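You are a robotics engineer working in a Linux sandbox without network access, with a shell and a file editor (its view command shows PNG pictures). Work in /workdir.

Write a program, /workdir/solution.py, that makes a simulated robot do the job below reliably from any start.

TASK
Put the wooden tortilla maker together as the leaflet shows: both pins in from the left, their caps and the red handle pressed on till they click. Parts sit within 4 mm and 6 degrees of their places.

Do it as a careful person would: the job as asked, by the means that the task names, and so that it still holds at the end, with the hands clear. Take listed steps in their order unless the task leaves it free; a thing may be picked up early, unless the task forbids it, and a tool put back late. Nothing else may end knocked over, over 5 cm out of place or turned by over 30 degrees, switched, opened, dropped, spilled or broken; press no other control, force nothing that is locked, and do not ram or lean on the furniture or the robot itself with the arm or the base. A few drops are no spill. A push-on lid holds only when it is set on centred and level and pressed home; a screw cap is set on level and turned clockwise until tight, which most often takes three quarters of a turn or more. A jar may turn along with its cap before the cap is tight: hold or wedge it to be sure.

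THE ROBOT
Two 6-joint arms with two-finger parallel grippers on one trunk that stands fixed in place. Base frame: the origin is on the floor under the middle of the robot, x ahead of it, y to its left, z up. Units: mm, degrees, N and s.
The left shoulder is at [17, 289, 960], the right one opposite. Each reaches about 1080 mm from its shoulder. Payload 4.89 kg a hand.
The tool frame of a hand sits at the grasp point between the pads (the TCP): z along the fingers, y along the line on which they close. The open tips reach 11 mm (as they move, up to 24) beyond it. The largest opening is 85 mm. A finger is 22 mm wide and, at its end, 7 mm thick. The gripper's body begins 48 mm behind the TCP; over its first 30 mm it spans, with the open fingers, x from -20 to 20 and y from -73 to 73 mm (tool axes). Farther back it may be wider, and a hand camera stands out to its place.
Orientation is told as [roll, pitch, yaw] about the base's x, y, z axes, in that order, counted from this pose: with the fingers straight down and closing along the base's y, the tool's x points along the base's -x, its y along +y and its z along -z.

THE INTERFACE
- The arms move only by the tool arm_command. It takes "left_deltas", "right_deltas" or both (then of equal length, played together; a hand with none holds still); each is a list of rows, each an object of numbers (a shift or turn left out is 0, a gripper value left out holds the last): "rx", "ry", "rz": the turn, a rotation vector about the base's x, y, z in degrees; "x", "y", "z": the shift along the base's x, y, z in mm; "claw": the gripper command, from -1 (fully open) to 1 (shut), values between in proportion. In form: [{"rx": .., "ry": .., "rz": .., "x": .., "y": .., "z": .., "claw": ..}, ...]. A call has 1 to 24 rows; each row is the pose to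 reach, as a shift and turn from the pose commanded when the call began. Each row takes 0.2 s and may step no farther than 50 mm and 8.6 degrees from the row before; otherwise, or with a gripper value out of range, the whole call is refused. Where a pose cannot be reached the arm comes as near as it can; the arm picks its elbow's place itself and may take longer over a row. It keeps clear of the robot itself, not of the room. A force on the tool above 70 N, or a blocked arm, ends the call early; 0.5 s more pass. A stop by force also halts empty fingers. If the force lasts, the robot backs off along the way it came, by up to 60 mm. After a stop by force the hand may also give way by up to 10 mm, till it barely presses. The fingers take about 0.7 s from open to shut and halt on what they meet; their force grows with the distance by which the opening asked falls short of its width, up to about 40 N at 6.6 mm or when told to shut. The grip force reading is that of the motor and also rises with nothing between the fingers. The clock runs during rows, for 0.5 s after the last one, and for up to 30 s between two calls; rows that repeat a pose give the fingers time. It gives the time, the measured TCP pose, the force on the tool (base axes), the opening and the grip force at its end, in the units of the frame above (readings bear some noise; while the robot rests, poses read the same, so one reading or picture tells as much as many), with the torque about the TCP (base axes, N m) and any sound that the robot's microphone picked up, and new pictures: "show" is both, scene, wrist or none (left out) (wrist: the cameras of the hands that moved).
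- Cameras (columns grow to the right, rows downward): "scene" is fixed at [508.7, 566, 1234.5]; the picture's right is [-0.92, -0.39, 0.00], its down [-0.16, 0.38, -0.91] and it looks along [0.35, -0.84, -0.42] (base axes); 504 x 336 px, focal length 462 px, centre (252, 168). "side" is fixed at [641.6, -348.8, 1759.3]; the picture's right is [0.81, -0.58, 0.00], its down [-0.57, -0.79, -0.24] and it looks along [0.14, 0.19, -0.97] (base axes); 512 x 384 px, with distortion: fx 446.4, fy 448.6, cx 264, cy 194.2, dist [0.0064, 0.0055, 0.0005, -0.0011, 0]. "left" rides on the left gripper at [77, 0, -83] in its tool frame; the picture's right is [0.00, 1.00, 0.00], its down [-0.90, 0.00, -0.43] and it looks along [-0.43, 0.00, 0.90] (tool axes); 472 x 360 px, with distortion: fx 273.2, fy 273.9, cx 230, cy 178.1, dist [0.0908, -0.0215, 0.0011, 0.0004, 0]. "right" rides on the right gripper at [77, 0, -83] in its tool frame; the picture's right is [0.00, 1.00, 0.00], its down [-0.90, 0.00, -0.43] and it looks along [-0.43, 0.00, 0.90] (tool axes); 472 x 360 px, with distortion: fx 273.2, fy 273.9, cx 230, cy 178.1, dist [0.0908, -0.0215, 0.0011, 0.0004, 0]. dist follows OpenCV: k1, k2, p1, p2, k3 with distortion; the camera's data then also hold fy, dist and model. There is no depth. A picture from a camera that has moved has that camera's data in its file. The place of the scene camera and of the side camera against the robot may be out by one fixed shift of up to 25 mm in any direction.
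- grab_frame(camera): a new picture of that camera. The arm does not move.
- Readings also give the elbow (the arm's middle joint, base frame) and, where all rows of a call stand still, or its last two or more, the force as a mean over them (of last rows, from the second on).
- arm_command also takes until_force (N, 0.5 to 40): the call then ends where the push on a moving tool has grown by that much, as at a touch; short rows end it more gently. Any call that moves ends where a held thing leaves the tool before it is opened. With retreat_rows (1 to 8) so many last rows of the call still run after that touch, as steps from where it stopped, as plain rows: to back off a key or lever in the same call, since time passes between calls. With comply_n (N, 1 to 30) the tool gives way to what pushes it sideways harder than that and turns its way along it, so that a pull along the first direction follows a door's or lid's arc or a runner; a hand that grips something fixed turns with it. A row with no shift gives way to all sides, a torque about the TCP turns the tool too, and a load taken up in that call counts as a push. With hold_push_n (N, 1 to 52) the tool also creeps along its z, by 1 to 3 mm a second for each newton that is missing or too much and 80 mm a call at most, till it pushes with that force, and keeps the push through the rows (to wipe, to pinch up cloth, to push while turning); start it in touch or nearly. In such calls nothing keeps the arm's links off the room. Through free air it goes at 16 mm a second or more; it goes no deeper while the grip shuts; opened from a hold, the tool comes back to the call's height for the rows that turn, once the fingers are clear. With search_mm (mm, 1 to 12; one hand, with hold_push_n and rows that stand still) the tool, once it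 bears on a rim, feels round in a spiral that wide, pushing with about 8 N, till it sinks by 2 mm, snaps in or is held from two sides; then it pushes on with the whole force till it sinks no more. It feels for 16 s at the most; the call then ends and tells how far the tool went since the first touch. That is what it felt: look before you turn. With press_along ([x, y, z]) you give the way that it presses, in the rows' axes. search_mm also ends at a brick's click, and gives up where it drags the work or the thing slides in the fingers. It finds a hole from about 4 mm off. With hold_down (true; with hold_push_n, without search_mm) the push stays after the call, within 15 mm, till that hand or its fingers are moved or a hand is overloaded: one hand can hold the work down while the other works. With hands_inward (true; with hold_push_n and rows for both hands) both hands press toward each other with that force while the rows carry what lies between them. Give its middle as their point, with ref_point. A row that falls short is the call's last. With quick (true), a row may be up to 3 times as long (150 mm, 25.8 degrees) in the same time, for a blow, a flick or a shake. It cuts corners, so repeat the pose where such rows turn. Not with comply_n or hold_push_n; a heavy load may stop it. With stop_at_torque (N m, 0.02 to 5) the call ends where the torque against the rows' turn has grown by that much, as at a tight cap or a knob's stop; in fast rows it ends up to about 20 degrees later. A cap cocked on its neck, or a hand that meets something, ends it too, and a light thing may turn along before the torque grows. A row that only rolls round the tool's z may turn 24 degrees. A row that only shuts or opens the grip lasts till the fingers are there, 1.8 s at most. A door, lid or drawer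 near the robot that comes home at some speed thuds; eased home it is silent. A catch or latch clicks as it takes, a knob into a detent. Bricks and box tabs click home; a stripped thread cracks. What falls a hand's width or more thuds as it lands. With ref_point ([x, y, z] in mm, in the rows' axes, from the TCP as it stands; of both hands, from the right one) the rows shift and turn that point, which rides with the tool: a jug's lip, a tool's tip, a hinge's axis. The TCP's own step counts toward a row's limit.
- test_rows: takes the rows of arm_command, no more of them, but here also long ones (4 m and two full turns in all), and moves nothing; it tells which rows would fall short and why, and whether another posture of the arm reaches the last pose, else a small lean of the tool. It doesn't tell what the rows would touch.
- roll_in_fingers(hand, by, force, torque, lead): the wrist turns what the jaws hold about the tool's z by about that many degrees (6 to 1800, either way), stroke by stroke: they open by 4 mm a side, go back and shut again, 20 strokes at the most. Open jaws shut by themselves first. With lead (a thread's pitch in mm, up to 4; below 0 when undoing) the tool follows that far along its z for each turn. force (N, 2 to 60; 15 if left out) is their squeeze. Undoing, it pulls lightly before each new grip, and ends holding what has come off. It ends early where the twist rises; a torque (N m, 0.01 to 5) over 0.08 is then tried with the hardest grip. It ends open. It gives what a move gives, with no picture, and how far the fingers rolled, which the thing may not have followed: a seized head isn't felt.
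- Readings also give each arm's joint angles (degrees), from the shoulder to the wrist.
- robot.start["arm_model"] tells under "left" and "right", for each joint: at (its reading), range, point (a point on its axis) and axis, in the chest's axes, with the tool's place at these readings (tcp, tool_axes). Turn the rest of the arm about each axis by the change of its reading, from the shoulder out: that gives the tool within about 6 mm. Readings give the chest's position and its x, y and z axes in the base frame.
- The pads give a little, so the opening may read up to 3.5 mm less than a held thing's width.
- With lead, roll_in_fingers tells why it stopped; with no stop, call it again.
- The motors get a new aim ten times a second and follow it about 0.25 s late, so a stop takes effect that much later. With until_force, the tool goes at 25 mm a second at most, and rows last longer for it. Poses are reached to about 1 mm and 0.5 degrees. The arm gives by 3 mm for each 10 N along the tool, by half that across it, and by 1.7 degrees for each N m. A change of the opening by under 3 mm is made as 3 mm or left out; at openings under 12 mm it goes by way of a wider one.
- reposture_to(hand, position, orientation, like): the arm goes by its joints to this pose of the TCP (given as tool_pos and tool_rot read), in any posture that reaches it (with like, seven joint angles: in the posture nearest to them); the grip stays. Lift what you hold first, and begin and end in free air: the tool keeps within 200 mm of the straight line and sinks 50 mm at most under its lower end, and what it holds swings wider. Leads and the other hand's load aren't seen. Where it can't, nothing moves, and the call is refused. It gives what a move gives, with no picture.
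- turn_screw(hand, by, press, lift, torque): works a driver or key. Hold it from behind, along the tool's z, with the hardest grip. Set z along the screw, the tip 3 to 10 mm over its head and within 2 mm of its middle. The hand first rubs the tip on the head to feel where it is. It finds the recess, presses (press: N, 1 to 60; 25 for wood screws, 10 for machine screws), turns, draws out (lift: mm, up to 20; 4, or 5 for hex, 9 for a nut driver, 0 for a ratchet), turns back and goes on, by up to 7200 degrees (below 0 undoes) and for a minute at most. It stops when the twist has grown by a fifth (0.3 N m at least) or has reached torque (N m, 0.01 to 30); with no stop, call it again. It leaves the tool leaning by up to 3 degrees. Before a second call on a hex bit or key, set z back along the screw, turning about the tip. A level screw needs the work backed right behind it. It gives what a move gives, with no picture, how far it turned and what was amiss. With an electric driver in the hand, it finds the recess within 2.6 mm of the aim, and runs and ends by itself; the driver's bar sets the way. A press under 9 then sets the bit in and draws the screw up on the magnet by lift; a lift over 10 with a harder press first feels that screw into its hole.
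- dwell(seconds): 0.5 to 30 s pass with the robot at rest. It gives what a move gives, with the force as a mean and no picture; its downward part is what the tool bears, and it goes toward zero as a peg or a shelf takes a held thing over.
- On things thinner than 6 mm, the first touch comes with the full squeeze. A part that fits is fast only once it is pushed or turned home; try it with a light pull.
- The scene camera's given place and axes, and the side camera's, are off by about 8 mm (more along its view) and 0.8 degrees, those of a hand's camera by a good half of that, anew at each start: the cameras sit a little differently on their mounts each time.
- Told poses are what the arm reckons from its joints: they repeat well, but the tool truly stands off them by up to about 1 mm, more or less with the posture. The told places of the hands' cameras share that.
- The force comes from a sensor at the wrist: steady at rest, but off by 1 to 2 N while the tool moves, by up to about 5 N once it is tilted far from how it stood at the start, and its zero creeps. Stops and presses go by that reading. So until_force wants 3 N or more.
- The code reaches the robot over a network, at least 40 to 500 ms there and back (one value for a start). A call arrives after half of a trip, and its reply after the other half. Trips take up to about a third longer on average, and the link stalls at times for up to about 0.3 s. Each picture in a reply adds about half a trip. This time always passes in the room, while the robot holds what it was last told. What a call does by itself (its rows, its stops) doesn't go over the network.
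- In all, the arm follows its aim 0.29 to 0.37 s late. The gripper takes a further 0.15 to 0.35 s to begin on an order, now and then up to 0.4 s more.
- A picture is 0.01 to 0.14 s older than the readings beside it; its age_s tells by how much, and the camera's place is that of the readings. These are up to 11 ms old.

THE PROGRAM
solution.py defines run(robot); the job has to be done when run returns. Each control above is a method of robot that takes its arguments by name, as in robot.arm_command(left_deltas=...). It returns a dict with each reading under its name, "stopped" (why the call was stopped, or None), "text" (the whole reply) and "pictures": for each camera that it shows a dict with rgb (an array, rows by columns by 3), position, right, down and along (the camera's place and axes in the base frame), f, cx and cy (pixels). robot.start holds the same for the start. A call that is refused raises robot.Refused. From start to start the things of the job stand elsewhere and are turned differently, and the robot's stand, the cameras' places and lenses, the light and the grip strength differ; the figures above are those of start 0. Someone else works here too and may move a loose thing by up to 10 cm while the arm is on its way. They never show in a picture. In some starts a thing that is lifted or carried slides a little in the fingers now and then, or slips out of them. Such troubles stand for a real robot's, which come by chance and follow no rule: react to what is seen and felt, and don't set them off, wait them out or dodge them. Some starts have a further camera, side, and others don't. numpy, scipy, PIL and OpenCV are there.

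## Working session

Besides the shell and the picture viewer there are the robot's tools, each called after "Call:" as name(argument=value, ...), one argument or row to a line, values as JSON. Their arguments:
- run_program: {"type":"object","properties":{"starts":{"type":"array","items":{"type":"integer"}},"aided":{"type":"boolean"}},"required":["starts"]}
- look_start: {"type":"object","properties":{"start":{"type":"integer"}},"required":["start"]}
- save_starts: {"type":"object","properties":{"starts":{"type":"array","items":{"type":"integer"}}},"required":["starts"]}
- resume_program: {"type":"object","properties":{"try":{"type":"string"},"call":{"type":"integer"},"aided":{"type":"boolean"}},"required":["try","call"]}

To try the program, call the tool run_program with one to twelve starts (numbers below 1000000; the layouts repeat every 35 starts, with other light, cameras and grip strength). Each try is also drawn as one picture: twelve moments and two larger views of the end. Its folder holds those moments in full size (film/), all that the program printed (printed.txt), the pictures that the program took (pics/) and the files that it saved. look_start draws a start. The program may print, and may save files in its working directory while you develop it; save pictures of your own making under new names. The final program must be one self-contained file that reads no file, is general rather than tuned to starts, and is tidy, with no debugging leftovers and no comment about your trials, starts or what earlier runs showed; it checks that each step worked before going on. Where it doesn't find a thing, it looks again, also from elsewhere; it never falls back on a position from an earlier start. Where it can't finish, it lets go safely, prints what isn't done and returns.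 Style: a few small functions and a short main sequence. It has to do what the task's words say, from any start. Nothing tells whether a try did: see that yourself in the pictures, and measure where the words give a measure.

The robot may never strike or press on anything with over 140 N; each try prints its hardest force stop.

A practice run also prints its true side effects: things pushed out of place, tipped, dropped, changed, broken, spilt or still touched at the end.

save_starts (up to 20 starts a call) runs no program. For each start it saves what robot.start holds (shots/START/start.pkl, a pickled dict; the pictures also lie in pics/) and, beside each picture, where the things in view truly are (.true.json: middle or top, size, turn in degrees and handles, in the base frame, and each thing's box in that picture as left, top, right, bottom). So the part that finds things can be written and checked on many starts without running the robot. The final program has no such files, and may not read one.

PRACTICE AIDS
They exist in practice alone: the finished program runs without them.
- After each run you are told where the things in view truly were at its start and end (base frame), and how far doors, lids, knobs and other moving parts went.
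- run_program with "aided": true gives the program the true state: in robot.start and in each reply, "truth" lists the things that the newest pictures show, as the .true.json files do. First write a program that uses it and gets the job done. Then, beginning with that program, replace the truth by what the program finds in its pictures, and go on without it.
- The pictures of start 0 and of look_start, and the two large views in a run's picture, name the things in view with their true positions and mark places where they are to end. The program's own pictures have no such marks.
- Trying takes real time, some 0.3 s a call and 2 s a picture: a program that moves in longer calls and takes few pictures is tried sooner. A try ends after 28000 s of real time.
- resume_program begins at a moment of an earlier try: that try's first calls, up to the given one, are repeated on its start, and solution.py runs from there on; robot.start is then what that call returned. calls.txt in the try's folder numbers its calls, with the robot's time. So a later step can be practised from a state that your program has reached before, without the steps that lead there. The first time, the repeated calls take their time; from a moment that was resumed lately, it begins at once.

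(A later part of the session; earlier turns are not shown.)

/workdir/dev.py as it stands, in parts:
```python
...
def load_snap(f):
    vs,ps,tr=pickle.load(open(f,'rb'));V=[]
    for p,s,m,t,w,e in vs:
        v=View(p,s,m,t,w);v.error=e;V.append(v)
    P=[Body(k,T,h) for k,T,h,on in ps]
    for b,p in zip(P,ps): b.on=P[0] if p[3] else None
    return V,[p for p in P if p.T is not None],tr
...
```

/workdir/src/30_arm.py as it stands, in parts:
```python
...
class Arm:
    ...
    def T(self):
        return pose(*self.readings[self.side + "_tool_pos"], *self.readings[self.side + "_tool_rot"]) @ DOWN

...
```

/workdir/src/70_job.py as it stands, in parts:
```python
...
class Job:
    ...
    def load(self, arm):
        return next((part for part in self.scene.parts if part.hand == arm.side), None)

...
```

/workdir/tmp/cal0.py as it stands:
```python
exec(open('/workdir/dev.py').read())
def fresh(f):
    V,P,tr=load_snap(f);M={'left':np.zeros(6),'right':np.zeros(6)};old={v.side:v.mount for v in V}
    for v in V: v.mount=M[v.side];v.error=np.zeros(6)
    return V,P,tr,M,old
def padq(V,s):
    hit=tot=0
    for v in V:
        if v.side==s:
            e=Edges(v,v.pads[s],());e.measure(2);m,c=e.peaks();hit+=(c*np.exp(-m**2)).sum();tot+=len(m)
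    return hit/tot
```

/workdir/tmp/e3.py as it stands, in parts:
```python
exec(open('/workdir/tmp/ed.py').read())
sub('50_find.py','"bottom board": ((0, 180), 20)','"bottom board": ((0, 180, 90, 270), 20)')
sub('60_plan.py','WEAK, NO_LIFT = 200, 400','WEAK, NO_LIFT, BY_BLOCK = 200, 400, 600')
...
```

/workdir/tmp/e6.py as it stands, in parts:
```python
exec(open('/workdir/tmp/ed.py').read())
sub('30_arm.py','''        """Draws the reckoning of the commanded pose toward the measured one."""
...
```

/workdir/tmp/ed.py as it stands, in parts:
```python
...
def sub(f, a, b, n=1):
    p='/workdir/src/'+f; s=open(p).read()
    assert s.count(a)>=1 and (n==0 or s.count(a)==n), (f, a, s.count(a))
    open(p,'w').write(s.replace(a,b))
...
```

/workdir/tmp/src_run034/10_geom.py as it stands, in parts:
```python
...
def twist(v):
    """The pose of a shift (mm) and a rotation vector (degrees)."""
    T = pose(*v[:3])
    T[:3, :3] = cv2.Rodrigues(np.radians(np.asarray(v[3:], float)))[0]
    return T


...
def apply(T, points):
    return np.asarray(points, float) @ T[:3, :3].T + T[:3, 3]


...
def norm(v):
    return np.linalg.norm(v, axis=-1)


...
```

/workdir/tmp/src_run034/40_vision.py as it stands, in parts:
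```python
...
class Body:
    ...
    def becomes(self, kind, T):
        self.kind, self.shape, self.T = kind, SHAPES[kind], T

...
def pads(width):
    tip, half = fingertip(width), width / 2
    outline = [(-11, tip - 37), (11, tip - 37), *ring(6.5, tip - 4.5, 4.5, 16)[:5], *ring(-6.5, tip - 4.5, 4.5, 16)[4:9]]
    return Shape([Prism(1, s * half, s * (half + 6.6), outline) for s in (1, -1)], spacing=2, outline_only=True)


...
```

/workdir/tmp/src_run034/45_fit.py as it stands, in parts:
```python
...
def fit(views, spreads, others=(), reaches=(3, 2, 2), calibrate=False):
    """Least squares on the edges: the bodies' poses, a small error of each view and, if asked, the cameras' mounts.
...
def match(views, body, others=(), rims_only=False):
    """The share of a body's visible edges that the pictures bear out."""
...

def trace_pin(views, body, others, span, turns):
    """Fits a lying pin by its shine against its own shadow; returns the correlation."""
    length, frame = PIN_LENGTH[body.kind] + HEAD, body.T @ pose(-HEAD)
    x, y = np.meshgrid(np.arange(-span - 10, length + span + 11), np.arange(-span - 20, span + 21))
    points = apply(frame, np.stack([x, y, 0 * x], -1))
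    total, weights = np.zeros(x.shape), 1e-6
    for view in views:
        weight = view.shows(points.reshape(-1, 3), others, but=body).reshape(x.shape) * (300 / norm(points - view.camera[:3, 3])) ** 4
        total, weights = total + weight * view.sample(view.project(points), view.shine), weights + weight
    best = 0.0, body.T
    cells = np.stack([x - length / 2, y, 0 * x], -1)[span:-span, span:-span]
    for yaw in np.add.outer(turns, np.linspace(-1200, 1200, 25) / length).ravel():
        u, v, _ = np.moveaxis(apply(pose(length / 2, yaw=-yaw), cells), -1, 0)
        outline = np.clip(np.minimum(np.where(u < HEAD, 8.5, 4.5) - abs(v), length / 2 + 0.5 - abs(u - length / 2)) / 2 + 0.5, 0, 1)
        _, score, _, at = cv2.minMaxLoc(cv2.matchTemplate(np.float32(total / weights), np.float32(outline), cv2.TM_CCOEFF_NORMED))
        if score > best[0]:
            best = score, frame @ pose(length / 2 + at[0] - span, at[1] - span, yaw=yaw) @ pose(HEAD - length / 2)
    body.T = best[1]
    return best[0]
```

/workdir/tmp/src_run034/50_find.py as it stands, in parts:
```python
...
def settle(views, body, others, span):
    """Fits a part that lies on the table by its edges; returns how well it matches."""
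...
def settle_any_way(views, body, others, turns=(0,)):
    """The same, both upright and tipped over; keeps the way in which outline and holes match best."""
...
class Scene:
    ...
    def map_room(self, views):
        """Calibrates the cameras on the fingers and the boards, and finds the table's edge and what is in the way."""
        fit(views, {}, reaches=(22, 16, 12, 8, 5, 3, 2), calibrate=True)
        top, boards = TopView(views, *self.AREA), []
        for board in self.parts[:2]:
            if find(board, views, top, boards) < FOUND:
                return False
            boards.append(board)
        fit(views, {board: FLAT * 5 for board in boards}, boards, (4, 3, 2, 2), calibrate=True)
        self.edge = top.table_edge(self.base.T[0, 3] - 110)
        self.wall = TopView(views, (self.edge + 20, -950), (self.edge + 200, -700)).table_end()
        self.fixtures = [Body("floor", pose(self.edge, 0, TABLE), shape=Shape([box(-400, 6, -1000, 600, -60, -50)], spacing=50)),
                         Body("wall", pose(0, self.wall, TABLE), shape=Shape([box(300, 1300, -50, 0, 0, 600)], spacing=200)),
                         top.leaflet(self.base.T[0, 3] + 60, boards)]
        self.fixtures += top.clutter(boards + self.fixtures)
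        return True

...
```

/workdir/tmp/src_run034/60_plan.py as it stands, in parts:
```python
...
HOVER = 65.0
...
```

View /workdir/tmp/a.png

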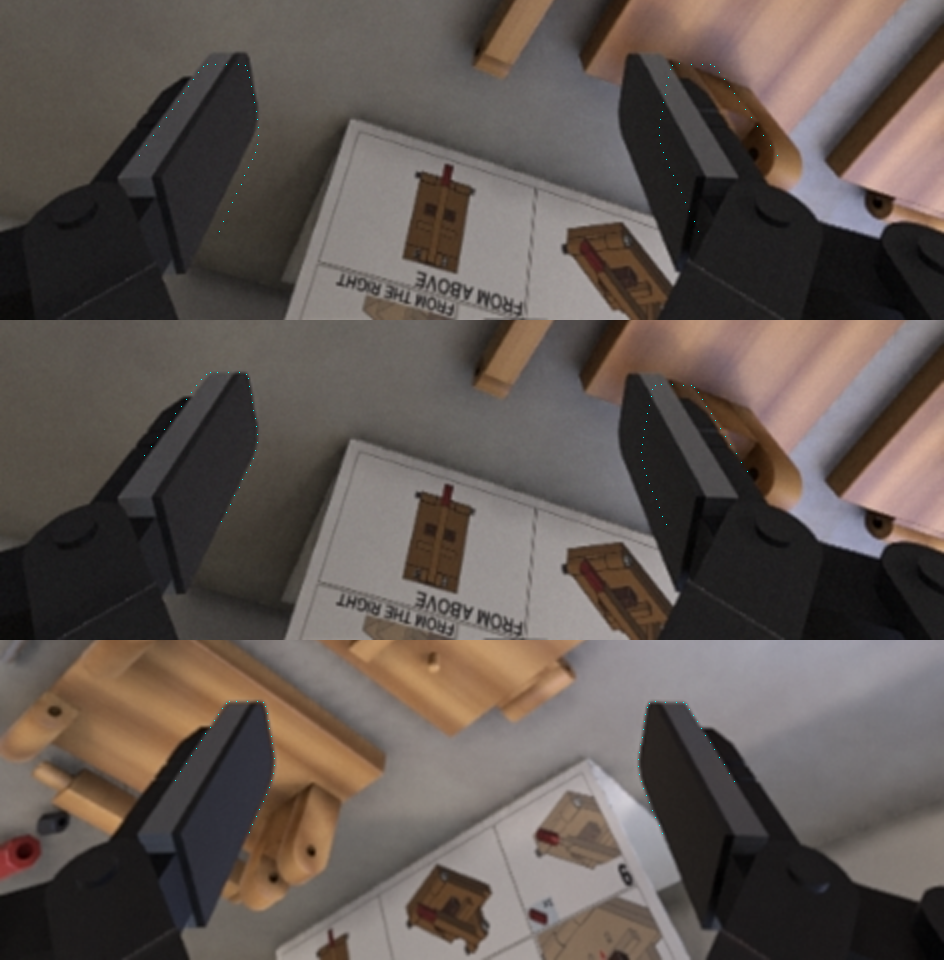

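```bash
cd /workdir; cp -r src tmp/src_ctx9_start; cat tmp/ed.py; python - <<'E'
exec(open('/workdir/tmp/ed.py').read())
sub('45_fit.py','''def trace_pin(views''','''def find_mount(views):
    """Finds how a hand's camera sits on its mount, by the finger pads in its pictures."""
    mount, found = views[0].mount, []
    for start in itertools.product((0, -6, 6), (0, -6, 6), (0, -13, 13)):
        mount[:] = *start, 0, 0, 0
        fit(views, {}, reaches=(16, 11, 7, 4, 2), calibrate=True)
        found.append((sum(match([view], view.pads[view.side]) for view in views) - norm(mount[3:]) / 10, tuple(mount)))
        for view in views:
            view.error[:] = 0
    mount[:] = max(found)[1]


def trace_pin(views''',1)
sub('50_find.py','''        fit(views, {}, reaches=(22, 16, 12, 8, 5, 3, 2), calibrate=True)
''','''        for side in ("left", "right"):
            find_mount([view for view in views if view.side == side])
''',1)
E
cat > tmp/cal1.py <<'E'
exec(open('/workdir/tmp/cal0.py').read())
F=sorted(glob.glob('runs/03[0-9]_start*/s001_survey.pkl'));F=list({f.split('start')[1]:f for f in F}.values())
rng=np.random.default_rng(int(sys.argv[1]));Q=[];T=[]
for f in F[int(sys.argv[1])::2]:
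    V,P,tr,M,old=fresh(f)
    for s in M:
        W=[v for v in V if v.side==s];t=time.time();find_mount(W);T.append(time.time()-t);ref=M[s].copy();q=padq(V,s);Q.append(q)
        want=rng.uniform(-1,1,3)*[10,10,22];d=np.r_[ref[:3]-want,0,0,0]
        for v in W: v.told=v.told@twist(d)
        find_mount(W);e=M[s]+d-ref
        if q<0.55 or norm(e[:3])>0.7 or norm((ref-old[s])[:3])>2: print(f[5:-16],s,round(q,2),ref.round(1),old[s].round(1),'pert',want.round(),e.round(1),round(padq(V,s),2))
print(len(Q),np.percentile(Q,[0,5,50]),np.mean(T))
E
(python tmp/cal1.py 0 > tmp/o1.txt 2>&1 & python tmp/cal1.py 1 > tmp/o2.txt 2>&1; wait); cat tmp/o1.txt tmp/o2.txt
```

```text
import sys
def sub(f, a, b, n=1):
    p='/workdir/src/'+f; s=open(p).read()
    assert s.count(a)>=1 and (n==0 or s.count(a)==n), (f, a, s.count(a))
    open(p,'w').write(s.replace(a,b))
def repl(f,start,end,new):
    p='/workdir/src/'+f;s=open(p).read();a=s.index(start);b=s.index(end,a+1) if end else len(s);open(p,'w').write(s[:a]+new+s[b:])
036_start97 left 0.68 [-3.  -2.7  2.2 -0.   0.2  0.2] [-1.8 -2.7  2.  -0.1 -0.3  0.4] pert [  9.   9. -21.] [-2.2 -0.2  7.  -0.  -0.4 -1.3] 0.41
036_start97 right 0.83 [-2.4  0.4  1.4  0.  -0.3 -0.4] [-1.7  0.1  1.6 -0.1 -0.6 -0.4] pert [ 7. 10. 20.] [-0.2 -6.7 -3.  -0.2  0.1  0.3] 0.45
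32 [0.63 0.67 0.76] 0.5938592106103897
036_start89 right 0.74 [  4.2   0.5 -13.    0.1   0.3  -0.1] [ 1.7  1.3 -6.6  0.3  0.1 -1. ] pert [ 9. -7. -1.] [ 0.  0. -0.  0. -0.  0.] 0.74
32 [0.58 0.64 0.74] 0.5877486541867256
```

```bash
cd /workdir; grep -v "ways\|vantage\|CHECKPOINT\|  base\|  back" runs/036_start96/log.txt | cut -c1-190 | awk '/plan lever/{p=1} p' | head -90; grep -n -B6 "did not slide" runs/036_start96/log.txt | cut -c1-170
```

```text
[661] plan lever right (-75.0 0.0 15.7 | 0.0 0.0 0.0) 51.2 [ 0.  0. 20.] [0. 0. 0.]
[675] hover lever 0.64 (-0.9 0.8 0.0 | 0.0 0.0 0.2)
[683] gripped 24.1 [0.18 0.44 0.77] 28.7 (0.1 0.3 -0.1 | -0.2 0.0 -0.4)
[699]   locate lever 0.51 (0.1 0.1 -0.6 | -0.0 -0.1 -0.0) 0.43 (0.4 0.2 -0.9 | 0.2 -0.1 -0.1)
[699] aim (1.1 1.8 40.5 | 0.3 0.1 0.4)
[702] lead (0.4 0.8 0.4 | 0.3 -0.0 0.4) [ 0.5  0.  -0.2] 24.1
[703]   locate lever 0.55 (0.2 0.1 -0.4 | -0.0 0.3 0.1) 0.49 (0.3 0.1 -1.5 | -0.0 1.2 -0.2)
[703] aim (-0.1 1.0 0.3 | 0.4 0.4 0.3)
[705] lead (-0.0 -0.5 -1.0 | -0.1 0.3 -0.2) [ 0.   0.4 -0.1] 24.1
[719] lead (-2.6 -0.0 1.0 | -0.2 0.2 -0.1) [-8.4 -0.8  4.4] 24.1
[724]   locate lever 0.62 (-0.6 0.4 0.0 | 0.0 0.0 0.1) 0.63 (-2.3 -0.2 0.1 | -4.2 -0.2 0.2)
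[724] CHECK lever 0.63 (-2.3 -0.2 0.1 | -4.2 -0.2 0.2)
[724] plan short pin right (15.0 0.0 18.0 | 0.0 0.0 0.0) 30 [0. 0. 0.] [0. 0. 0.]
[737] hover short pin 0.56 (-0.8 0.6 -0.1 | -0.0 -0.0 0.2)
[745] gripped 7.9 [ 0.26 -0.1   0.53] 28.7 (0.0 -0.2 -0.3 | -0.1 -0.0 0.1)
[756]   ! right ['stopped in row 12 (right hand): UF']
[756] lead (-0.2 -0.0 2.0 | -0.0 -0.1 0.1) [0.6 0.  1. ] 7.9
[760] plan short pin left (15.0 0.0 18.0 | 0.0 0.0 0.0) 30 [0. 0. 0.] [35.  0.  0.]
[770] hover short pin 0.51 (-0.6 0.4 -0.0 | -0.0 -0.0 0.2)
[778] gripped 7.9 [ 0.68 -0.02  0.33] 28.3 (-0.5 0.0 -0.1 | -0.1 0.2 -0.0)
[790]   locate short pin 0.35 (-0.3 0.1 0.1 | -0.0 0.4 -0.1) 0.52 (-1.5 0.6 1.9 | -0.1 -2.2 0.6) 0.39 (-0.0 0.3 -0.3 | -0.0 1.4 -0.1)
[795]   locate short pin 0.34 (-0.3 0.1 0.1 | -0.0 0.3 -0.0) 0.51 (-1.6 0.6 2.0 | 0.1 -2.3 0.6) 0.34 (-0.2 0.3 -0.2 | -0.0 1.2 -0.1) 0.35 (-1.2 0.4 2.4 | -0.1 0.9 0.4)
[795] aim (1.7 23.6 30.2 | -0.3 -2.1 -0.7)
[798] lead (0.1 0.4 0.3 | 0.3 0.2 -0.2) [ 3.6  2.1 -1.5] 7.9
[799]   locate short pin 0.56 (-0.3 0.1 0.1 | -0.0 0.3 0.0) 0.56 (0.1 0.2 0.2 | 0.1 3.2 0.2) 0.55 (-0.2 0.1 0.4 | -0.0 2.2 0.1)
[799] aim (0.3 1.5 -0.6 | 0.3 0.3 -0.3)
[801] lead (-0.4 0.5 0.0 | -0.1 -0.1 0.0) [ 3.6  2.8 -1.8] 7.9
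[812]   ! right ['stopped in row 7 (right hand): UF']
[812] touch (-0.0 -0.3 -0.0 | -0.1 -0.0 -0.1)
[821] lead (-8.5 1.9 -1.9 | -0.1 0.9 0.1) [ 4.9 20.3 -2.6] 7.9
[829] lead (-0.5 0.5 -0.3 | -0.1 -0.1 0.0) [ 3.7  2.1 -1.8] 7.9
[838] lead (-7.5 1.4 -2.0 | -0.2 0.9 -0.1) [ 3.1 19.1 -4.5] 7.9
[846] lead (-0.4 0.7 -0.2 | -0.1 -0.1 0.0) [ 3.3  1.6 -1.7] 7.9
[855]   ! left ['stopped in row 11 (left hand): UF']
[855] lead (-8.3 3.3 -1.8 | 0.1 0.9 0.4) [ 4.1  3.9 -1.1] 7.9
[863] lead (0.1 -0.3 -0.2 | 0.2 -0.1 0.0) [ 3.8  2.1 -1.8] 7.9
[872] lead (-7.8 1.9 -1.7 | 0.2 1.0 0.1) [ 3.7 20.7 -2.6] 7.6
[880] lead (0.1 -0.0 -0.2 | 0.2 -0.1 0.0) [ 3.8  2.1 -1.2] 7.6
[890]   ! left ['stopped in row 11 (left hand): UF']
[890] lead (-7.6 1.0 -1.5 | 0.2 0.8 -0.0) [ 4.   3.5 -2. ] 7.6
[897] lead (-0.6 0.1 0.0 | 0.2 0.0 -0.1) [ 3.7  2.6 -1.6] 7.6
[897] TROUBLE the short pin does not go into its place 317
[914] seek (0.0 0.0 0.0 | 0.0 0.0 0.0)
[938]   ! left ['stopped in row 12 (left hand): UF']
[938] lead (-0.7 0.1 1.2 | -0.0 0.3 0.2) [ 1.2 -0.1  0.9] 7.6
[985] found bottom board 0.4 (array([ 854., -128.]), -1)
[985] found handle 0.68 (array([ 700., -437.]), 116)
[985] found cap 0.54 (array([ 872., -493.]), -81)
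[985] found short pin 0.43 (array([712.,  83.]), -89)
[985] plan short pin left (15.0 0.0 18.0 | 0.0 0.0 0.0) 30 [0. 0. 0.] [35.  0.  0.]
[1021] hover short pin 0.48 (0.1 -1.3 0.0 | -0.0 0.0 0.7)
[1029] gripped 7.9 [ 1.09 -0.12  0.3 ] 28.7 (0.5 0.2 -0.2 | 0.1 -0.1 0.2)
[1039]   locate short pin 0.36 (-0.0 0.0 -0.1 | -0.0 -0.2 0.3) 0.54 (-0.7 0.5 1.2 | -0.1 -1.6 0.9) 0.48 (-0.3 0.4 0.6 | -0.1 -0.7 0.8)
[1039] aim (1.2 22.9 32.0 | -0.0 -1.8 -0.9)
[1042] lead (-0.2 -0.2 -0.3 | 0.1 -0.0 -0.2) [ 4.   2.5 -1.5] 7.9
[1043]   locate short pin 0.58 (0.0 -0.0 -0.2 | 0.0 0.2 -0.0) 0.55 (0.1 0.1 0.2 | -0.1 2.1 -0.3) 0.57 (0.1 0.1 0.3 | -0.0 2.8 -0.1)
[1043] aim (-0.0 1.7 -1.2 | 0.1 0.1 -0.3)
[1045] lead (0.7 -0.1 -0.4 | -0.0 0.1 -0.3) [ 4.2  2.9 -2. ] 7.9
[1055]   ! right ['stopped in row 7 (right hand): UF']
[1055] touch (-0.4 -0.5 -0.0 | -0.1 -0.0 -0.1)
[1063] lead (-7.9 1.3 -2.2 | 0.0 1.2 -0.1) [ 5.4 19.7 -2. ] 7.6
[1072] lead (0.2 -0.2 -0.5 | -0.0 0.1 -0.3) [ 3.5  2.4 -2.1] 7.6
[1080]   ! left ['stopped in row 10 (left hand): UF']
[1080] lead (-7.1 0.8 -2.0 | 0.0 1.0 -0.2) [ 4.8  2.5 -2.6] 7.6
[1088] lead (-0.5 0.1 0.7 | 0.1 0.0 -0.1) [ 4.1  2.3 -1.9] 7.6
[1097] lead (-8.7 1.7 -1.0 | 0.1 1.1 0.1) [ 5.1 20.3 -2.8] 7.6
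[1106] lead (-0.6 -0.1 0.4 | 0.1 0.0 -0.1) [ 4.   2.  -1.9] 7.6
[1114]   ! left ['stopped in row 11 (left hand): UF']
[1114] lead (-9.1 0.8 -1.0 | 0.0 0.9 -0.0) [ 3.9  3.2 -1.8] 7.6
[1122] lead (-0.5 0.4 -0.3 | 0.2 0.2 -0.2) [ 4.4  2.4 -1.5] 7.6
[1131] lead (-6.6 1.5 -0.3 | 0.1 0.8 -0.1) [ 2.4 16.5 -1.1] 7.6
[1139] lead (-0.0 0.8 0.4 | 0.2 0.2 -0.2) [ 3.2  1.9 -1.2] 7.6
[1139] TROUBLE the short pin does not go into its place 385
[1156] seek (4.9 -5.1 0.0 | 0.0 0.0 -3.2)
[1184]   ! left ['stopped in row 12 (left hand): UF']
[1184] lead (-0.8 0.1 2.6 | 0.0 0.1 -0.0) [0.6 0.  0.9] 7.6
[1187] plan short pin left (11.6 0.0 19.5 | 0.0 -10.0 0.0) 30 [0. 0. 0.] [35.  0.  0.]
[1192] hover short pin 0.27 (-0.2 -1.6 -0.0 | -0.1 0.0 1.6)
[1200] gripped 7.9 [0.46 0.27 1.09] 29.2 (-0.0 0.4 0.3 | 0.0 -0.0 0.2)
[1210]   locate short pin 0.04 (-0.1 0.0 0.1 | -0.0 0.3 -0.0) 0.11 (-0.4 -0.1 4.6 | -0.0 0.7 -0.1) 0.07 (-4.7 0.0 -1.4 | -0.0 5.3 -0.0)
[1214]   locate short pin 0.08 (-0.0 0.0 0.1 | -0.0 0.2 -0.1) 0.14 (1.2 0.2 2.3 | -0.1 0.6 -0.2) 0.16 (1.4 0.1 2.0 | -0.1 1.3 -0.1) 0.16 (1.5 0.1 2.0 | -0.0 1.3 -0.1)
[1214] TROUBLE the short pin has slipped in the fingers 410
[1224] seek (-1.1 0.3 0.0 | 0.0 0.0 -0.0)
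[1248] lead (0.4 0.6 0.7 | 0.1 -0.0 -0.1) [0.8 0.  1.5] 7.9
[1294] found bottom board 0.49 (array([ 859., -134.]), -4)
[1294] found handle 0.64 (array([ 700., -437.]), -63)
[1294] found cap 0.57 (array([ 872., -493.]), 102)
[1294] found short pin 0.47 (array([709., 108.]), -88)
[1294] plan short pin left (16.6 0.0 19.5 | 0.0 -10.0 0.0) 30 [0. 0. 0.] [35.  0.  0.]
[1313] hover short pin 0.64 (0.3 -0.7 0.0 | -0.0 0.0 0.2)
42-[167] slid 0.63 (2.9 7.7 -0.8 | 0.1 -0.5 -5.5)
43-[167] plan bottom board right (94.0 -37.4 84.8 | 31.3 -31.3 86.0) 54 [0. 0. 0.] [0. 0. 0.]
44-[172] hover bottom board 0.64 (-0.4 -1.2 0.0 | 0.0 0.0 -0.1)
45-[180] gripped 32.0 [-2.84 -0.1   1.29] 29.0 (0.3 -0.4 -0.1 | 0.2 -0.0 -0.1)
46-[196] dragged (4.2 1.5 0.2 | 0.3 -0.3 -0.9) [ 0.3 -7.1  0.4] 34.9
47-[201] slid 0.14 (-10.4 -5.8 -0.1 | -0.3 0.3 -1.0)
48:[201] TROUBLE the bottom board did not slide all the way 69
```

```bash
cd /workdir; python - <<'E'
exec(open('dev.py').read())
last=None
for f in sorted(glob.glob('runs/036_start96/s0*.pkl')):
    V,P,tr=load_snap(f)
    s=[(t['name'][:8],t['centre'],t['yaw'],t['tilt']) for t in tr if t['name'] in('wooden lever','bottom board') or (t['name']=='short pin' and 'shortpin' in f)]
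    if s!=last and (int(f.split('/s')[-1][:3])>24 or last is None): print(f[17:-4],s)
    last=s
E
```

```text
s001_survey [('bottom b', [939.0, -235.0, 788.0], 90.0, 0), ('wooden l', [961.0, -363.0, 752.0], -93.0, 90)]
s026_hover [('bottom b', [850.0, -123.0, 788.0], -89.0, 0), ('wooden l', [961.0, -363.0, 752.0], -93.0, 90)]
s027_tippedlever [('bottom b', [850.0, -123.0, 788.0], -89.0, 0), ('wooden l', [740.0, -1.0, 870.0], 60.0, 90)]
s028_hover [('bottom b', [850.0, -123.0, 788.0], -89.0, 0), ('wooden l', [810.0, 24.0, 752.0], 15.0, 90)]
s029_lever [('bottom b', [850.0, -123.0, 788.0], -89.0, 0), ('wooden l', [848.0, -123.0, 893.0], -56.0, 90)]
s030_lever [('bottom b', [850.0, -123.0, 788.0], -89.0, 0), ('wooden l', [847.0, -124.0, 853.0], -56.0, 90)]
s031_lever [('bottom b', [851.0, -124.0, 788.0], -89.0, 0), ('wooden l', [845.0, -124.0, 819.0], -178.0, 90)]
s034_shortpin [('bottom b', [851.0, -124.0, 788.0], -89.0, 0), ('wooden l', [845.0, -124.0, 819.0], -178.0, 90), ('short pi', [943.0, -27.0, 860.0], 1.0, 90)]
s036_shortpin [('bottom b', [851.0, -124.0, 788.0], -89.0, 0), ('wooden l', [845.0, -124.0, 819.0], -178.0, 90), ('short pi', [942.0, -25.0, 821.0], 5.0, 92)]
s037_seek [('bottom b', [855.0, -128.0, 788.0], -91.0, 0), ('wooden l', [849.0, -126.0, 819.0], 179.0, 90)]
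s040_shortpin [('bottom b', [855.0, -128.0, 788.0], -91.0, 0), ('wooden l', [849.0, -126.0, 819.0], 179.0, 90), ('short pi', [951.0, -35.0, 860.0], -1.0, 90)]
s041_shortpin [('bottom b', [855.0, -128.0, 788.0], -91.0, 0), ('wooden l', [849.0, -126.0, 819.0], 179.0, 90), ('short pi', [951.0, -34.0, 820.0], 2.0, 91)]
s042_seek [('bottom b', [859.0, -134.0, 788.0], -94.0, 0), ('wooden l', [854.0, -128.0, 819.0], 177.0, 90)]
s044_shortpin [('bottom b', [859.0, -134.0, 788.0], -94.0, 0), ('wooden l', [854.0, -128.0, 819.0], 177.0, 90), ('short pi', [963.0, -20.0, 858.0], -4.0, 90)]
s046_seek [('bottom b', [859.0, -134.0, 788.0], -94.0, 0), ('wooden l', [854.0, -128.0, 819.0], 177.0, 90)]
s049_shortpin [('bottom b', [859.0, -134.0, 788.0], -94.0, 0), ('wooden l', [854.0, -128.0, 819.0], 177.0, 90), ('short pi', [959.0, -46.0, 859.0], -4.0, 90)]
s050_shortpin [('bottom b', [859.0, -134.0, 788.0], -94.0, 0), ('wooden l', [854.0, -128.0, 819.0], 177.0, 90), ('short pi', [960.0, -45.0, 821.0], -3.0, 90)]
s051_survey [('bottom b', [860.0, -135.0, 788.0], -95.0, 0), ('wooden l', [856.0, -128.0, 819.0], 176.0, 90)]
```

```bash
cd /workdir; grep "ways lever" runs/036_start96/log.txt; python - <<'E'
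import glob,re,numpy as np
for k in('lever','block'):
    d=[]
    for f in glob.glob('/workdir/runs/03*/log.txt'):
        for m in re.finditer(rf'ways {k}:([\d.]+)/[\d.]+ tipped {k}:([\d.]+)',open(f).read()): d.append((round(float(m[1])-float(m[2]),2),f[14:-8]))
    d.sort();print(k,len(d),d[:10],d[len(d)//2][0])
E
cat > tmp/hv.py <<'E'
exec(open('/workdir/dev.py').read())
L=[]
def log(*a): L.append(a)
out={}
for f in sorted(glob.glob('runs/0[23][0-9]_start*/s*hover.pkl')):
    if int(f[5:8])<24: continue
    ps=pickle.load(open(f,'rb'));tool=ps[0][0][3][ps[0][0][1]]
    V,P,tr=load_snap(f);pt=apply(tool,(-15,0,HOVER))
    b=min((b for b in P if not b.hand and not b.on),key=lambda b:norm(apply(b.T,b.shape.middle)[:2]-pt[:2]))
    if not any(k in b.kind for k in('lever','block')) or norm(apply(b.T,b.shape.middle)[:2]-pt[:2])>60: continue
    was=b.kind;b.name=b.kind.split()[-1];L.clear();settle_any_way(V,b,P)
    a,c=[float(s.split(':')[1].split('/')[0]) for s in L[0][1:]]
    out.setdefault(was,[]).append((round(a-c,2),f[5:-10].replace('start','')))
for k,d in out.items(): d.sort();print(k,len(d),d[:8],d[len(d)//2][0])
E
python tmp/hv.py
```

```text
[40]   ways lever:0.89/0.72 tipped lever:0.81/0.68
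[241]   ways lever:0.75/0.68 tipped lever:0.81/0.66
lever 67 [(-0.06, '036_start96'), (-0.02, '030_start71'), (-0.01, '030_start76'), (-0.01, '030_start76'), (0.02, '036_start97'), (0.03, '030_start63'), (0.03, '030_start71'), (0.03, '036_start94'), (0.04, '030_start76'), (0.05, '034_start78')] 0.13
block 65 [(0.41, '036_start89'), (0.48, '036_start89'), (0.55, '036_start89'), (0.6, '036_start92'), (0.68, '030_start77'), (0.68, '036_start104'), (0.69, '030_start63'), (0.69, '034_start80'), (0.7, '030_start71'), (0.71, '034_start71')] 0.81
block 68 [(0.13, '026_45/s014'), (0.38, '036_89/s017'), (0.66, '025_42/s014'), (0.7, '030_77/s015'), (0.71, '026_47/s013'), (0.71, '033_77/s002'), (0.72, '026_38/s014'), (0.72, '029_64/s013')] 0.82
lever 69 [(-0.27, '026_37/s023'), (-0.2, '036_96/s028'), (-0.01, '025_36/s020'), (-0.01, '028_57/s020'), (0.0, '034_79/s022'), (0.0, '034_80/s024'), (0.01, '034_80/s029'), (0.02, '030_63/s027')] 0.08
tipped lever 2 [(-0.36, '027_37/s002'), (0.07, '036_96/s026')] 0.07
```

```bash
cd /workdir; grep -H "ways" runs/*/log.txt | python3 -c "
import sys,re
for l in sys.stdin:
    v=re.findall(r'((?:tipped )?\w+):(\d\.\d+)/(\d\.\d+)',l)
    t=[float(x[1]) for x in v if x[0].startswith('tipped')];u=[float(x[1]) for x in v if not x[0].startswith('tipped')]
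    if t and t[0]>max(u)-0.03: print(l.strip()[5:].replace('/log.txt',''))
"; python - <<'E'
exec(open('/workdir/dev.py').read())
VERB=True
for f in glob.glob('runs/026_start37/s02[0-3]_survey.pkl')+glob.glob('runs/027_start37/s*_survey.pkl')+glob.glob('runs/036_start96/s00*_survey.pkl')+glob.glob('runs/030_start7[16]/s00*_survey.pkl')+['runs/036_start96/s028_hover.pkl','runs/036_start96/s026_hover.pkl','runs/026_start37/s023_hover.pkl']:
    V,P,tr=load_snap(f);b=next(b for b in P if 'lever' in b.kind);o=[]
    for k in('lever','tipped lever'):
        b.becomes(k,b.T);q=settle(V,b,P,4);o+=[q,match(V,b,P,rims_only=True)]
    print(f,np.round(o,2))
E
```

```text
027_start37:[443]   ways lever:0.97/0.72 tipped lever:1.23/0.81
027_start37:[846]   ways cap:0.43/0.35 cap:0.48/0.33 tipped cap:0.60/0.60
030_start71:[763]   ways lever:0.83/0.73 tipped lever:0.85/0.70
030_start76:[235]   ways lever:0.83/0.71 tipped lever:0.84/0.69
030_start76:[594]   ways lever:0.84/0.73 tipped lever:0.85/0.70
036_start96:[241]   ways lever:0.75/0.68 tipped lever:0.81/0.66
036_start97:[288]   ways lever:0.84/0.74 tipped lever:0.82/0.70
runs/026_start37/s022_survey.pkl [0.72 0.43 0.81 0.83]
runs/027_start37/s016_survey.pkl [0.7 0.  0.  0. ]
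runs/027_start37/s005_survey.pkl [0.79 0.4  0.76 0.29]
runs/027_start37/s001_survey.pkl [0.72 0.41 0.81 0.84]
runs/036_start96/s009_survey.pkl [0.67 0.06 0.66 0.3 ]
runs/036_start96/s001_survey.pkl [0.72 0.27 0.68 0.26]
runs/030_start76/s001_survey.pkl [0.76 0.39 0.71 0.28]
runs/030_start76/s008_survey.pkl [0.71 0.15 0.69 0.3 ]
runs/030_start71/s004_survey.pkl [0.73 0.19 0.7  0.28]
runs/030_start71/s009_survey.pkl [0.75 0.44 0.69 0.25]
runs/030_start71/s001_survey.pkl [0.75 0.43 0.69 0.27]
runs/030_start71/s006_survey.pkl [0.73 0.46 0.68 0.31]
runs/036_start96/s028_hover.pkl [0.64 0.14 0.73 0.45]
runs/036_start96/s026_hover.pkl [0.74 0.   0.71 0.01]
runs/026_start37/s023_hover.pkl [0.81 0.   0.83 0.58]
```

```bash
cd /workdir; for f in runs/0[123]*/log.txt; do awk -v f=${f:5:-8} '/ plan /{p=$3" "$4} /gripped/{g=$1} /left the tool/{print f,p,g,$1}' $f; done | column -c 200; ls -d runs/0[123]*_start* | wc -l
```

```text
95bash: column: command not found
```

```bash
cd /workdir; cat src/60_plan.py
```

```text
# ---------------------------------------------------------------- choosing grips and ways

DOWELS = 68

# Ranks of cost: grips that bear little, that only serve to drag, and that drag the bottom board by what is mounted on it.
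WEAK, NO_LIFT, MOUNTED = 200, 400, {"long pin": 600, "block": 1000}

# For each kind of part: the point between the pads, the jaws' turn, the width, the room under that point, a cost.
BY_HEAD = (-HEAD / 2, 0, 7), 90, HEAD, 2, NO_LIFT
GRIP_POINTS = {
    "bottom board": [((FORK_X, 0, 68), 0, 64, 16, 0), *(((FORK_X, y, 70), 90, 32, 10, 60) for y in (25, -25)),
                     *(((HINGE_X, y, 38), 0, 48, 10, 90) for y in (55.5, -55.5)), ((-20, 0, 53), 0, DOWELS, 7.5, MOUNTED["long pin"]),
                     *(((-20, y, 58), 90, 28, 9, MOUNTED["block"] + abs(y)) for y in (0, 38, -38))],
    "top board": [((125, y, 28), 90, 16, 7.5, cost) for y, cost in ((0, 0), (20, 25), (-20, 25), (48, NO_LIFT), (-48, NO_LIFT))]
    + [((80, 0, 28), 0, DOWELS, 7.5, 15), ((-4, 0, 12), 0, 60, 8, NO_LIFT)],
    "block": [((0, y, 13), 90, 28, 9, abs(y) ** 2 / 20) for y in (0, 20, -20, 38, -38)],
    "lever": [((x, 0, 0), 0, 24, 8, abs(x + 75) / 3) for x in (-75, -100, -50, -130, -160)] + [((-5, 0, 0), 0, 24, 8, NO_LIFT), ((-204, 0, 0), 0, 14, 8, NO_LIFT)],
    "long pin": [((x, 0, 0), 0, 8, room, abs(105 - x) / 2 + 9 * (4.5 - room)) for x in (105, 85, 60, 25, 150) for room in (4.5, 2.8)] + [BY_HEAD],
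    "short pin": [((x, 0, 0), 0, 8, room, x - 15 + 5 * (6 - room)) for x in (15, 20, 32) for room in (6, 3)] + [BY_HEAD],
    "cap": [((-4.5, 0, 0), 0, 18, room, 5 * (7.5 - room)) for room in (7.5, 4.5)] + [((0, 0, 0), 90, 17, 7.5, 60)],
    "handle": [((x, 0, 0), 0, 28, 11, abs(x + 10)) for x in (-10, -22, 5, 18)] + [((0, 0, 0), 90, 62, 11, 60)],
    "tipped block": [((0, y, 14), 90, 23, 9, abs(y)) for y in (20, -20, 38, -38)],
    "tipped lever": [((x, 0, 0), 0, 24, 8, abs(x + 95) / 2) for x in (-55, -135, -165, -30)],
    "tipped cap": [((0, 0, 0), 0, 18, 7.5, 0)],
}
BEST_TILT = {"cap": 10, "handle": 20}
ROUND = ("long pin", "short pin", "cap", "handle")
HOVER = 65.0
ASTRIDE = 42
SHARED = np.array([740.0, 20.0])
BONE_RADII = np.repeat([65, 70, 80, 75, 50], 5)

Grip = collections.namedtuple("Grip", "T width cost")
Plan = collections.namedtuple("Plan", "arm grip opening taken put")


class Trouble(Exception):
    """A step did not go as planned."""


@functools.lru_cache(None)
def grips(kind):
    """The hand's poses on a part, the best first. Leaning pads take the short dowels with their lowest corner, which bears little."""
    found = []
    for (point, jaws, width, room, cost), flip, tilt in itertools.product(GRIP_POINTS[kind], (0, 180), range(-40, 41, 10)):
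        sine = np.sin(np.radians(tilt))
        bite = (room - 11 * abs(sine)) / np.cos(np.radians(tilt))
        T = pose(12 * sine * (width == DOWELS)) @ pose(*point, 0, -tilt, jaws) @ pose(yaw=flip) @ DOWN @ pose(z=bite - fingertip(width))
        cost += abs(tilt - BEST_TILT.get(kind, 0)) ** 1.5 / 4 + flip / 6 * (kind in ROUND) + WEAK * (width == DOWELS and abs(tilt) > 20)
        found.append(Grip(T, width, cost))
    return sorted(found, key=lambda grip: grip.cost)


@functools.lru_cache(None)
def symmetries(kind):
    """The turns under which a part stays the same, the smallest first."""
    if kind in ROUND:
        return [pose(roll=roll) for roll in sorted(range(-35, 36, 7), key=abs)]
    return [pose(yaw=yaw) for yaw in range(0, 360, {"block": 180, "tipped cap": 45}.get(kind, 360))]


@functools.lru_cache(None)
def hand(width):
    tip, half = fingertip(width), width / 2
    return Shape(gripper(width).prisms + [box(-11, 11, s * half, s * (half + 7), tip - 37, tip) for s in (1, -1)], spacing=12)


def height_of(shape, T):
    return apply(T, shape.corners)[:, 2].min() - TABLE


def hand_fits(scene, T, width, margin, ignore=()):
    shape = hand(round(width))
    return height_of(shape, T) > min(margin, 0.7) and scene.gap(shape, T, ignore) > margin


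def hands_apart(arm, T, width, other, U, other_width, margin):
    a, b, hand_a, hand_b = arm.bones(T), other.bones(U), hand(round(width)), hand(round(other_width))
    gaps = [norm(a[:, None] - b) - BONE_RADII[:, None] - BONE_RADII]
    gaps += [shape.clearance(apply(inverse(V), bones[:20])) - 65 for shape, V, bones in ((hand_a, T, b), (hand_b, U, a))]
    return min(gap.min() for gap in gaps) > margin and gap_between(hand_a, T, hand_b, U) > margin


def way_to_take(scene, arm, part, T, grip):
    """The turn and the opening with which the hand gets at a part that lies at T, if any. Closing jaws may swivel a light, long part."""
    turns = [(turn, 0) for turn in symmetries(part.kind)[:7]]
    if part.name in (*PIN_LENGTH, "lever", "block") and not part.on:
        centre = pose(*apply(grip.T, (0, 0, 20)))
        turns += [(centre @ pose(yaw=yaw) @ inverse(centre), abs(yaw) * (0.42 + grip.width / 100)) for yaw in (20, -20, 40, -40)]
    for turn, wider in turns:
        tool = T @ turn @ grip.T
        if min(arm.slack(tool), arm.slack(shifted(tool, 30 * UP))) > 5 and (not wider or scene.has_room(part, T @ turn, 2)):
            for room, margin in ((22, 5), (14, 3), (8, 1.5)):
                opening = min(85, grip.width + room + wider)
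                if all(hand_fits(scene, tool @ pose(z=-back), opening, margin, [part]) for back in (0, 20, HOVER)):
                    return turn, opening
    return None


def way_to_put(scene, arm, part, stops, grip, margin=1):
    """The turn with which the hand can lead a part through the stops and let go at the last, if any."""
    for turn in symmetries(part.kind):
        tools = [T @ turn @ grip.T for T in stops]
        if all(arm.slack(tool) > 6 * margin for tool in tools) and all(hand_fits(scene, tool, min(85, grip.width + 10), 2 * margin - 1, scene.group(part)) for tool in tools):
            return turn
    return None


def holds(part, arms, limit=WEAK):
    """The grips up to a cost, but for the one with which the last attempt has failed."""
    return [(grip, arm) for grip in grips(part.kind) if grip.cost < limit and grip is not part.shunned for arm in arms]


def at_hand(scene, options, part):
    return [(grip, arm) for grip, arm in options if way_to_take(scene, arm, part, part.world(), grip)]


def plan_transfer(scene, options, part, T, stops):
    """The best of these grips and arms to bring a part that lies at T through the stops, if any."""
    best, least = None, np.inf
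    for grip, arm in options:
        if grip.cost >= least:
            break
        put = way_to_put(scene, arm, part, stops, grip)
        take = None if put is None else way_to_take(scene, arm, part, T, grip)
        if take:
            slack = min(arm.slack(T @ take[0] @ grip.T), arm.slack(stops[-1] @ put @ grip.T))
            cost = grip.cost + 1.5 * norm(turn_between(pose(), take[0])) + 10 * abs(put[1, 2]) + abs(grip.width + 22 - take[1]) + 400 / (slack + 15)
            if cost < least:
                best, least = Plan(arm, grip, take[1], take[0], put), cost
    return best


def free_spots(scene, part, near, yaws):
    """Poses in which a part can lie clear of the rest, the roomy ones and the nearest to a point first."""
    points = sorted(itertools.product(range(660, 1000, 25), range(-600, 200, 25)), key=lambda xy: norm(xy - near[:2]))
    for margin, (x, y), yaw in itertools.product((18, 9), points, yaws):
        T = lying(part.kind, *apply(pose(x, y, yaw=yaw), -part.shape.middle)[:2], yaw)
        if all(scene.has_room(part, shifted(T, rise * UP), margin) for rise in (0, 30)):
            yield T


def plan_stopover(scene, options, last_arms, part, stops):
    """How and where to lay a part down so that a second grip can bring it through the stops, if there is a way."""
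    T, first = part.world(), at_hand(scene, options, part)
    second = first and [(grip, arm) for grip, arm in holds(part, last_arms) if way_to_put(scene, arm, part, stops, grip) is not None]
    turn = wrap(heading(stops[-1]) - heading(T))
    for spot in free_spots(scene, part, SHARED, heading(T) + np.array([turn, turn / 2, turn / 2 + 180, 0])) if second else ():
        if all(any(way_to_take(scene, arm, part, shifted(spot, (8, y, 0)), grip) for grip, arm in second) for y in (8, -8)):
            plan = plan_transfer(scene, first, part, T, [shifted(spot, 30 * UP), spot])
            if plan:
                return plan, spot
    return None


def way_onto(host, stops):
    return [shifted(host.world() @ stops[0], 40 * UP)] + [host.world() @ T for T in stops]


def plan_fetch(scene, arms, last_arms, part, host, stops, limit):
    """How to take a part, with grips up to a cost, to its stops on a host, and where to lay it down between two grips; if there is a way."""
    way = way_onto(host, stops)
    plan = plan_transfer(scene, holds(part, last_arms, limit), part, part.world(), way)
    return (plan, None) if plan else plan_stopover(scene, holds(part, arms, limit), last_arms, part, way)


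def meeting_pose(scene, giver, taker, part, grip, other_grip):
    """A pose of a part in the air at which both hands can hold it with these grips, if any."""
    bisector = unit(grip[:3, 2] + other_grip[:3, 2])
    level = twist(np.r_[0, 0, 0, unit(np.cross(UP, bisector)) * np.degrees(np.arccos(-bisector[2]))]) @ pose(*-part.shape.middle)
    for y, yaw in itertools.product((0, -80), range(0, 360, 30)):
        M = pose(SHARED[0], y, TABLE + 130, yaw=yaw) @ level
        pairs = [(M @ grip @ pose(z=-a), M @ other_grip @ pose(z=-b)) for a, b in ((0, 0), (0, HOVER), (50, 0))]
        if all(min(giver.slack(A), taker.slack(B)) > 15 and hands_apart(giver, A, 40, taker, B, 60, 12) for A, B in pairs):
            if all(hand_fits(scene, T, 60, 12) for T in pairs[0]) and scene.gap(part.shape, M, [part]) > 12:
                return M
    return None


def plan_handover(scene, arms, part):
    """How one hand takes a tipped part and where the other takes it over by its other pair of faces, if they can."""
    for grip, giver in holds(part, arms):
        take, taker = way_to_take(scene, giver, part, part.T, grip), arms[giver is arms[0]]
        for second, U in itertools.product(grips(part.name)[:40], UPRIGHT[part.name]) if take else ():
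            if gap_between(hand(40), grip.T, hand(60), U @ second.T) > 12:
                M = meeting_pose(scene, giver, taker, part, grip.T, U @ second.T)
                if M is not None:
                    return Plan(giver, grip, take[1], take[0], pose()), M, U, second
    raise Trouble(f"there is no way to turn the {part.name} upright")


def plan_tipping(scene, arms, cap):
    """A leaning grip on a cap that stands on its end, and the quarter turn after which the hand leans the other way."""
    for (grip, arm), U in itertools.product(holds(cap, arms), UPRIGHT["cap"]):
        tool = lying("cap", 0, 0, 0) @ inverse(U) @ grip.T
        take = tool[2, 2] < -0.6 and height_of(hand(30), tool) > -2 and way_to_take(scene, arm, cap, cap.T, grip)
        if take:
            return Plan(arm, grip, take[1], take[0], pose()), U
    raise Trouble("there is no way to lay the cap on its side")


def plan_drag(scene, options, part, goal):
    """The best of these grips on a part and the poses through which it slides to a goal, if any. Shuffling it lengthwise eases the twist on the grip."""
    start, turn = np.r_[part.T[:2, 3], heading(part.T)], wrap(heading(goal) - heading(part.T))
    margin = min(5, scene.gap(part.shape, part.T, scene.group(part)) - 1)
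    for shuffle, angle, share in itertools.product((1.2, 0.6), [turn] + [turn - 360 * np.sign(turn)] * int(abs(turn) > 90), (1, 0, 0.5)):
        shift = np.r_[goal[:2, 3] - start[:2], 0]
        corners = start + np.array([0 * shift, share * shift, share * shift + (0, 0, angle), shift + (0, 0, angle)])
        stops = [lying(part.kind, *v) for a, b in zip(corners, corners[1:]) for v in np.linspace(a, b, int(np.ceil(norm((b - a) / (10, 10, 5)))) + 1)[1:]]
        sideways = [abs(apply(inverse(A) @ B, (HINGE_X, 0, 0))[1]) for A, B in zip(stops, stops[1:] + [goal])]
        path = [T @ pose(shuffle * way * (-1) ** i) for i, (T, way) in enumerate(zip(stops, sideways))]
        plan = path and all(scene.has_room(part, T, margin) for T in path) and plan_transfer(scene, options, part, part.T, path[::-3])
        if plan:
            return plan, [T @ plan.put for T in path]
    return None


def would_help(scene, thing, T, planner):
    """Whether a thing has room at T, and the planner then finds a way."""
    was, thing.T = thing.T, T
    helps = scene.has_room(thing, T, 10) and planner()
    thing.T = was
    return helps


def ways_to_push(scene, arm, contacts, width, reserve, ignore=()):
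    """The hand's poses, in the frame of a contact, in which the fingers' sides push along that frame's x."""
    options = itertools.product((3, 15, 25, 35) + (-7, -15) * (width == ASTRIDE), range(-35, 36, 7), (0, 180))
    for tilt, roll, flip in sorted(options, key=lambda o: 2 * abs(o[0] - 15) + abs(o[1]) + o[2]):
        tool = pose(-5.3, roll=roll) @ pose(pitch=-tilt) @ DOWN @ pose(6.5, 0, 4.5 - fingertip(width), yaw=flip)
        if all(arm.slack(T @ tool) > reserve for T in contacts) and hand_fits(scene, contacts[0] @ tool, width, 2, ignore):
            yield tool


def suits(scene, arms, part, reserve):
    """Whether the bottom board lies so that both hands can work on a pin or the handle."""
    T = scene.base.T
    if part.kind == "handle":
        works = [(T @ SEATS["lever"] @ HANDLE_END, 10, 0), (T @ BEHIND_BAR, 6, ASTRIDE)]
    else:
        seat, length = SEATS[part.kind], PIN_LENGTH[part.kind]
        works = [(T @ seat @ pose(-HEAD), length - 30, 0), (T @ far_side_of(seat), 35, 28)]
        if scene.gap(part.shape, T @ seat @ pose(-HEAD - 8 - length), [part]) < 2:
            return False
    ways = (ways_to_push(scene, arm, [contact @ pose(-before), contact @ pose(25)], width, reserve, [part]) for arm, (contact, before, width) in zip(arms, works))
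    return abs(heading(T)) < 30 and all(next(way, None) is not None for way in ways)
```

```bash
cd /workdir; for f in runs/0[123]*/log.txt; do awk -v f=${f:5:-8} '/ plan /{p=$3" "$4;a=0} / aim /{a++} /gripped/{g=$1} /left the tool/{print f,p,g,$1,"aims:"a}' $f; done | sed 's/_start/_/' | tr '\n' ';'; df -h /workdir | tail -1; du -sh runs
```

```text
021_36 top board [65] [66] aims:0;021_36 top board [137] [138] aims:0;021_36 top board [207] [219] aims:0;025_55 top board [67] [68] aims:0;025_61 bottom board [129] [138] aims:0;025_61 bottom board [209] [217] aims:0;025_61 long pin [493] [534] aims:2;026_37 lever right [404] [406] aims:0;026_46 top board [65] [67] aims:0;026_61 top board [87] [89] aims:0;026_61 bottom board [191] [216] aims:0;028_59 block right [286] [287] aims:0;029_56 lever right [425] [427] aims:0;030_76 top board [670] [672] aims:0;030_85 top board [71] [74] aims:0;034_78 block right [291] [293] aims:0;034_80 top board [75] [77] aims:0;034_80 top board [153] [155] aims:0;036_97 long pin [193] [234] aims:2;/dev/vda        252G  6.6G   75G   9% /
4.9G	runs
```

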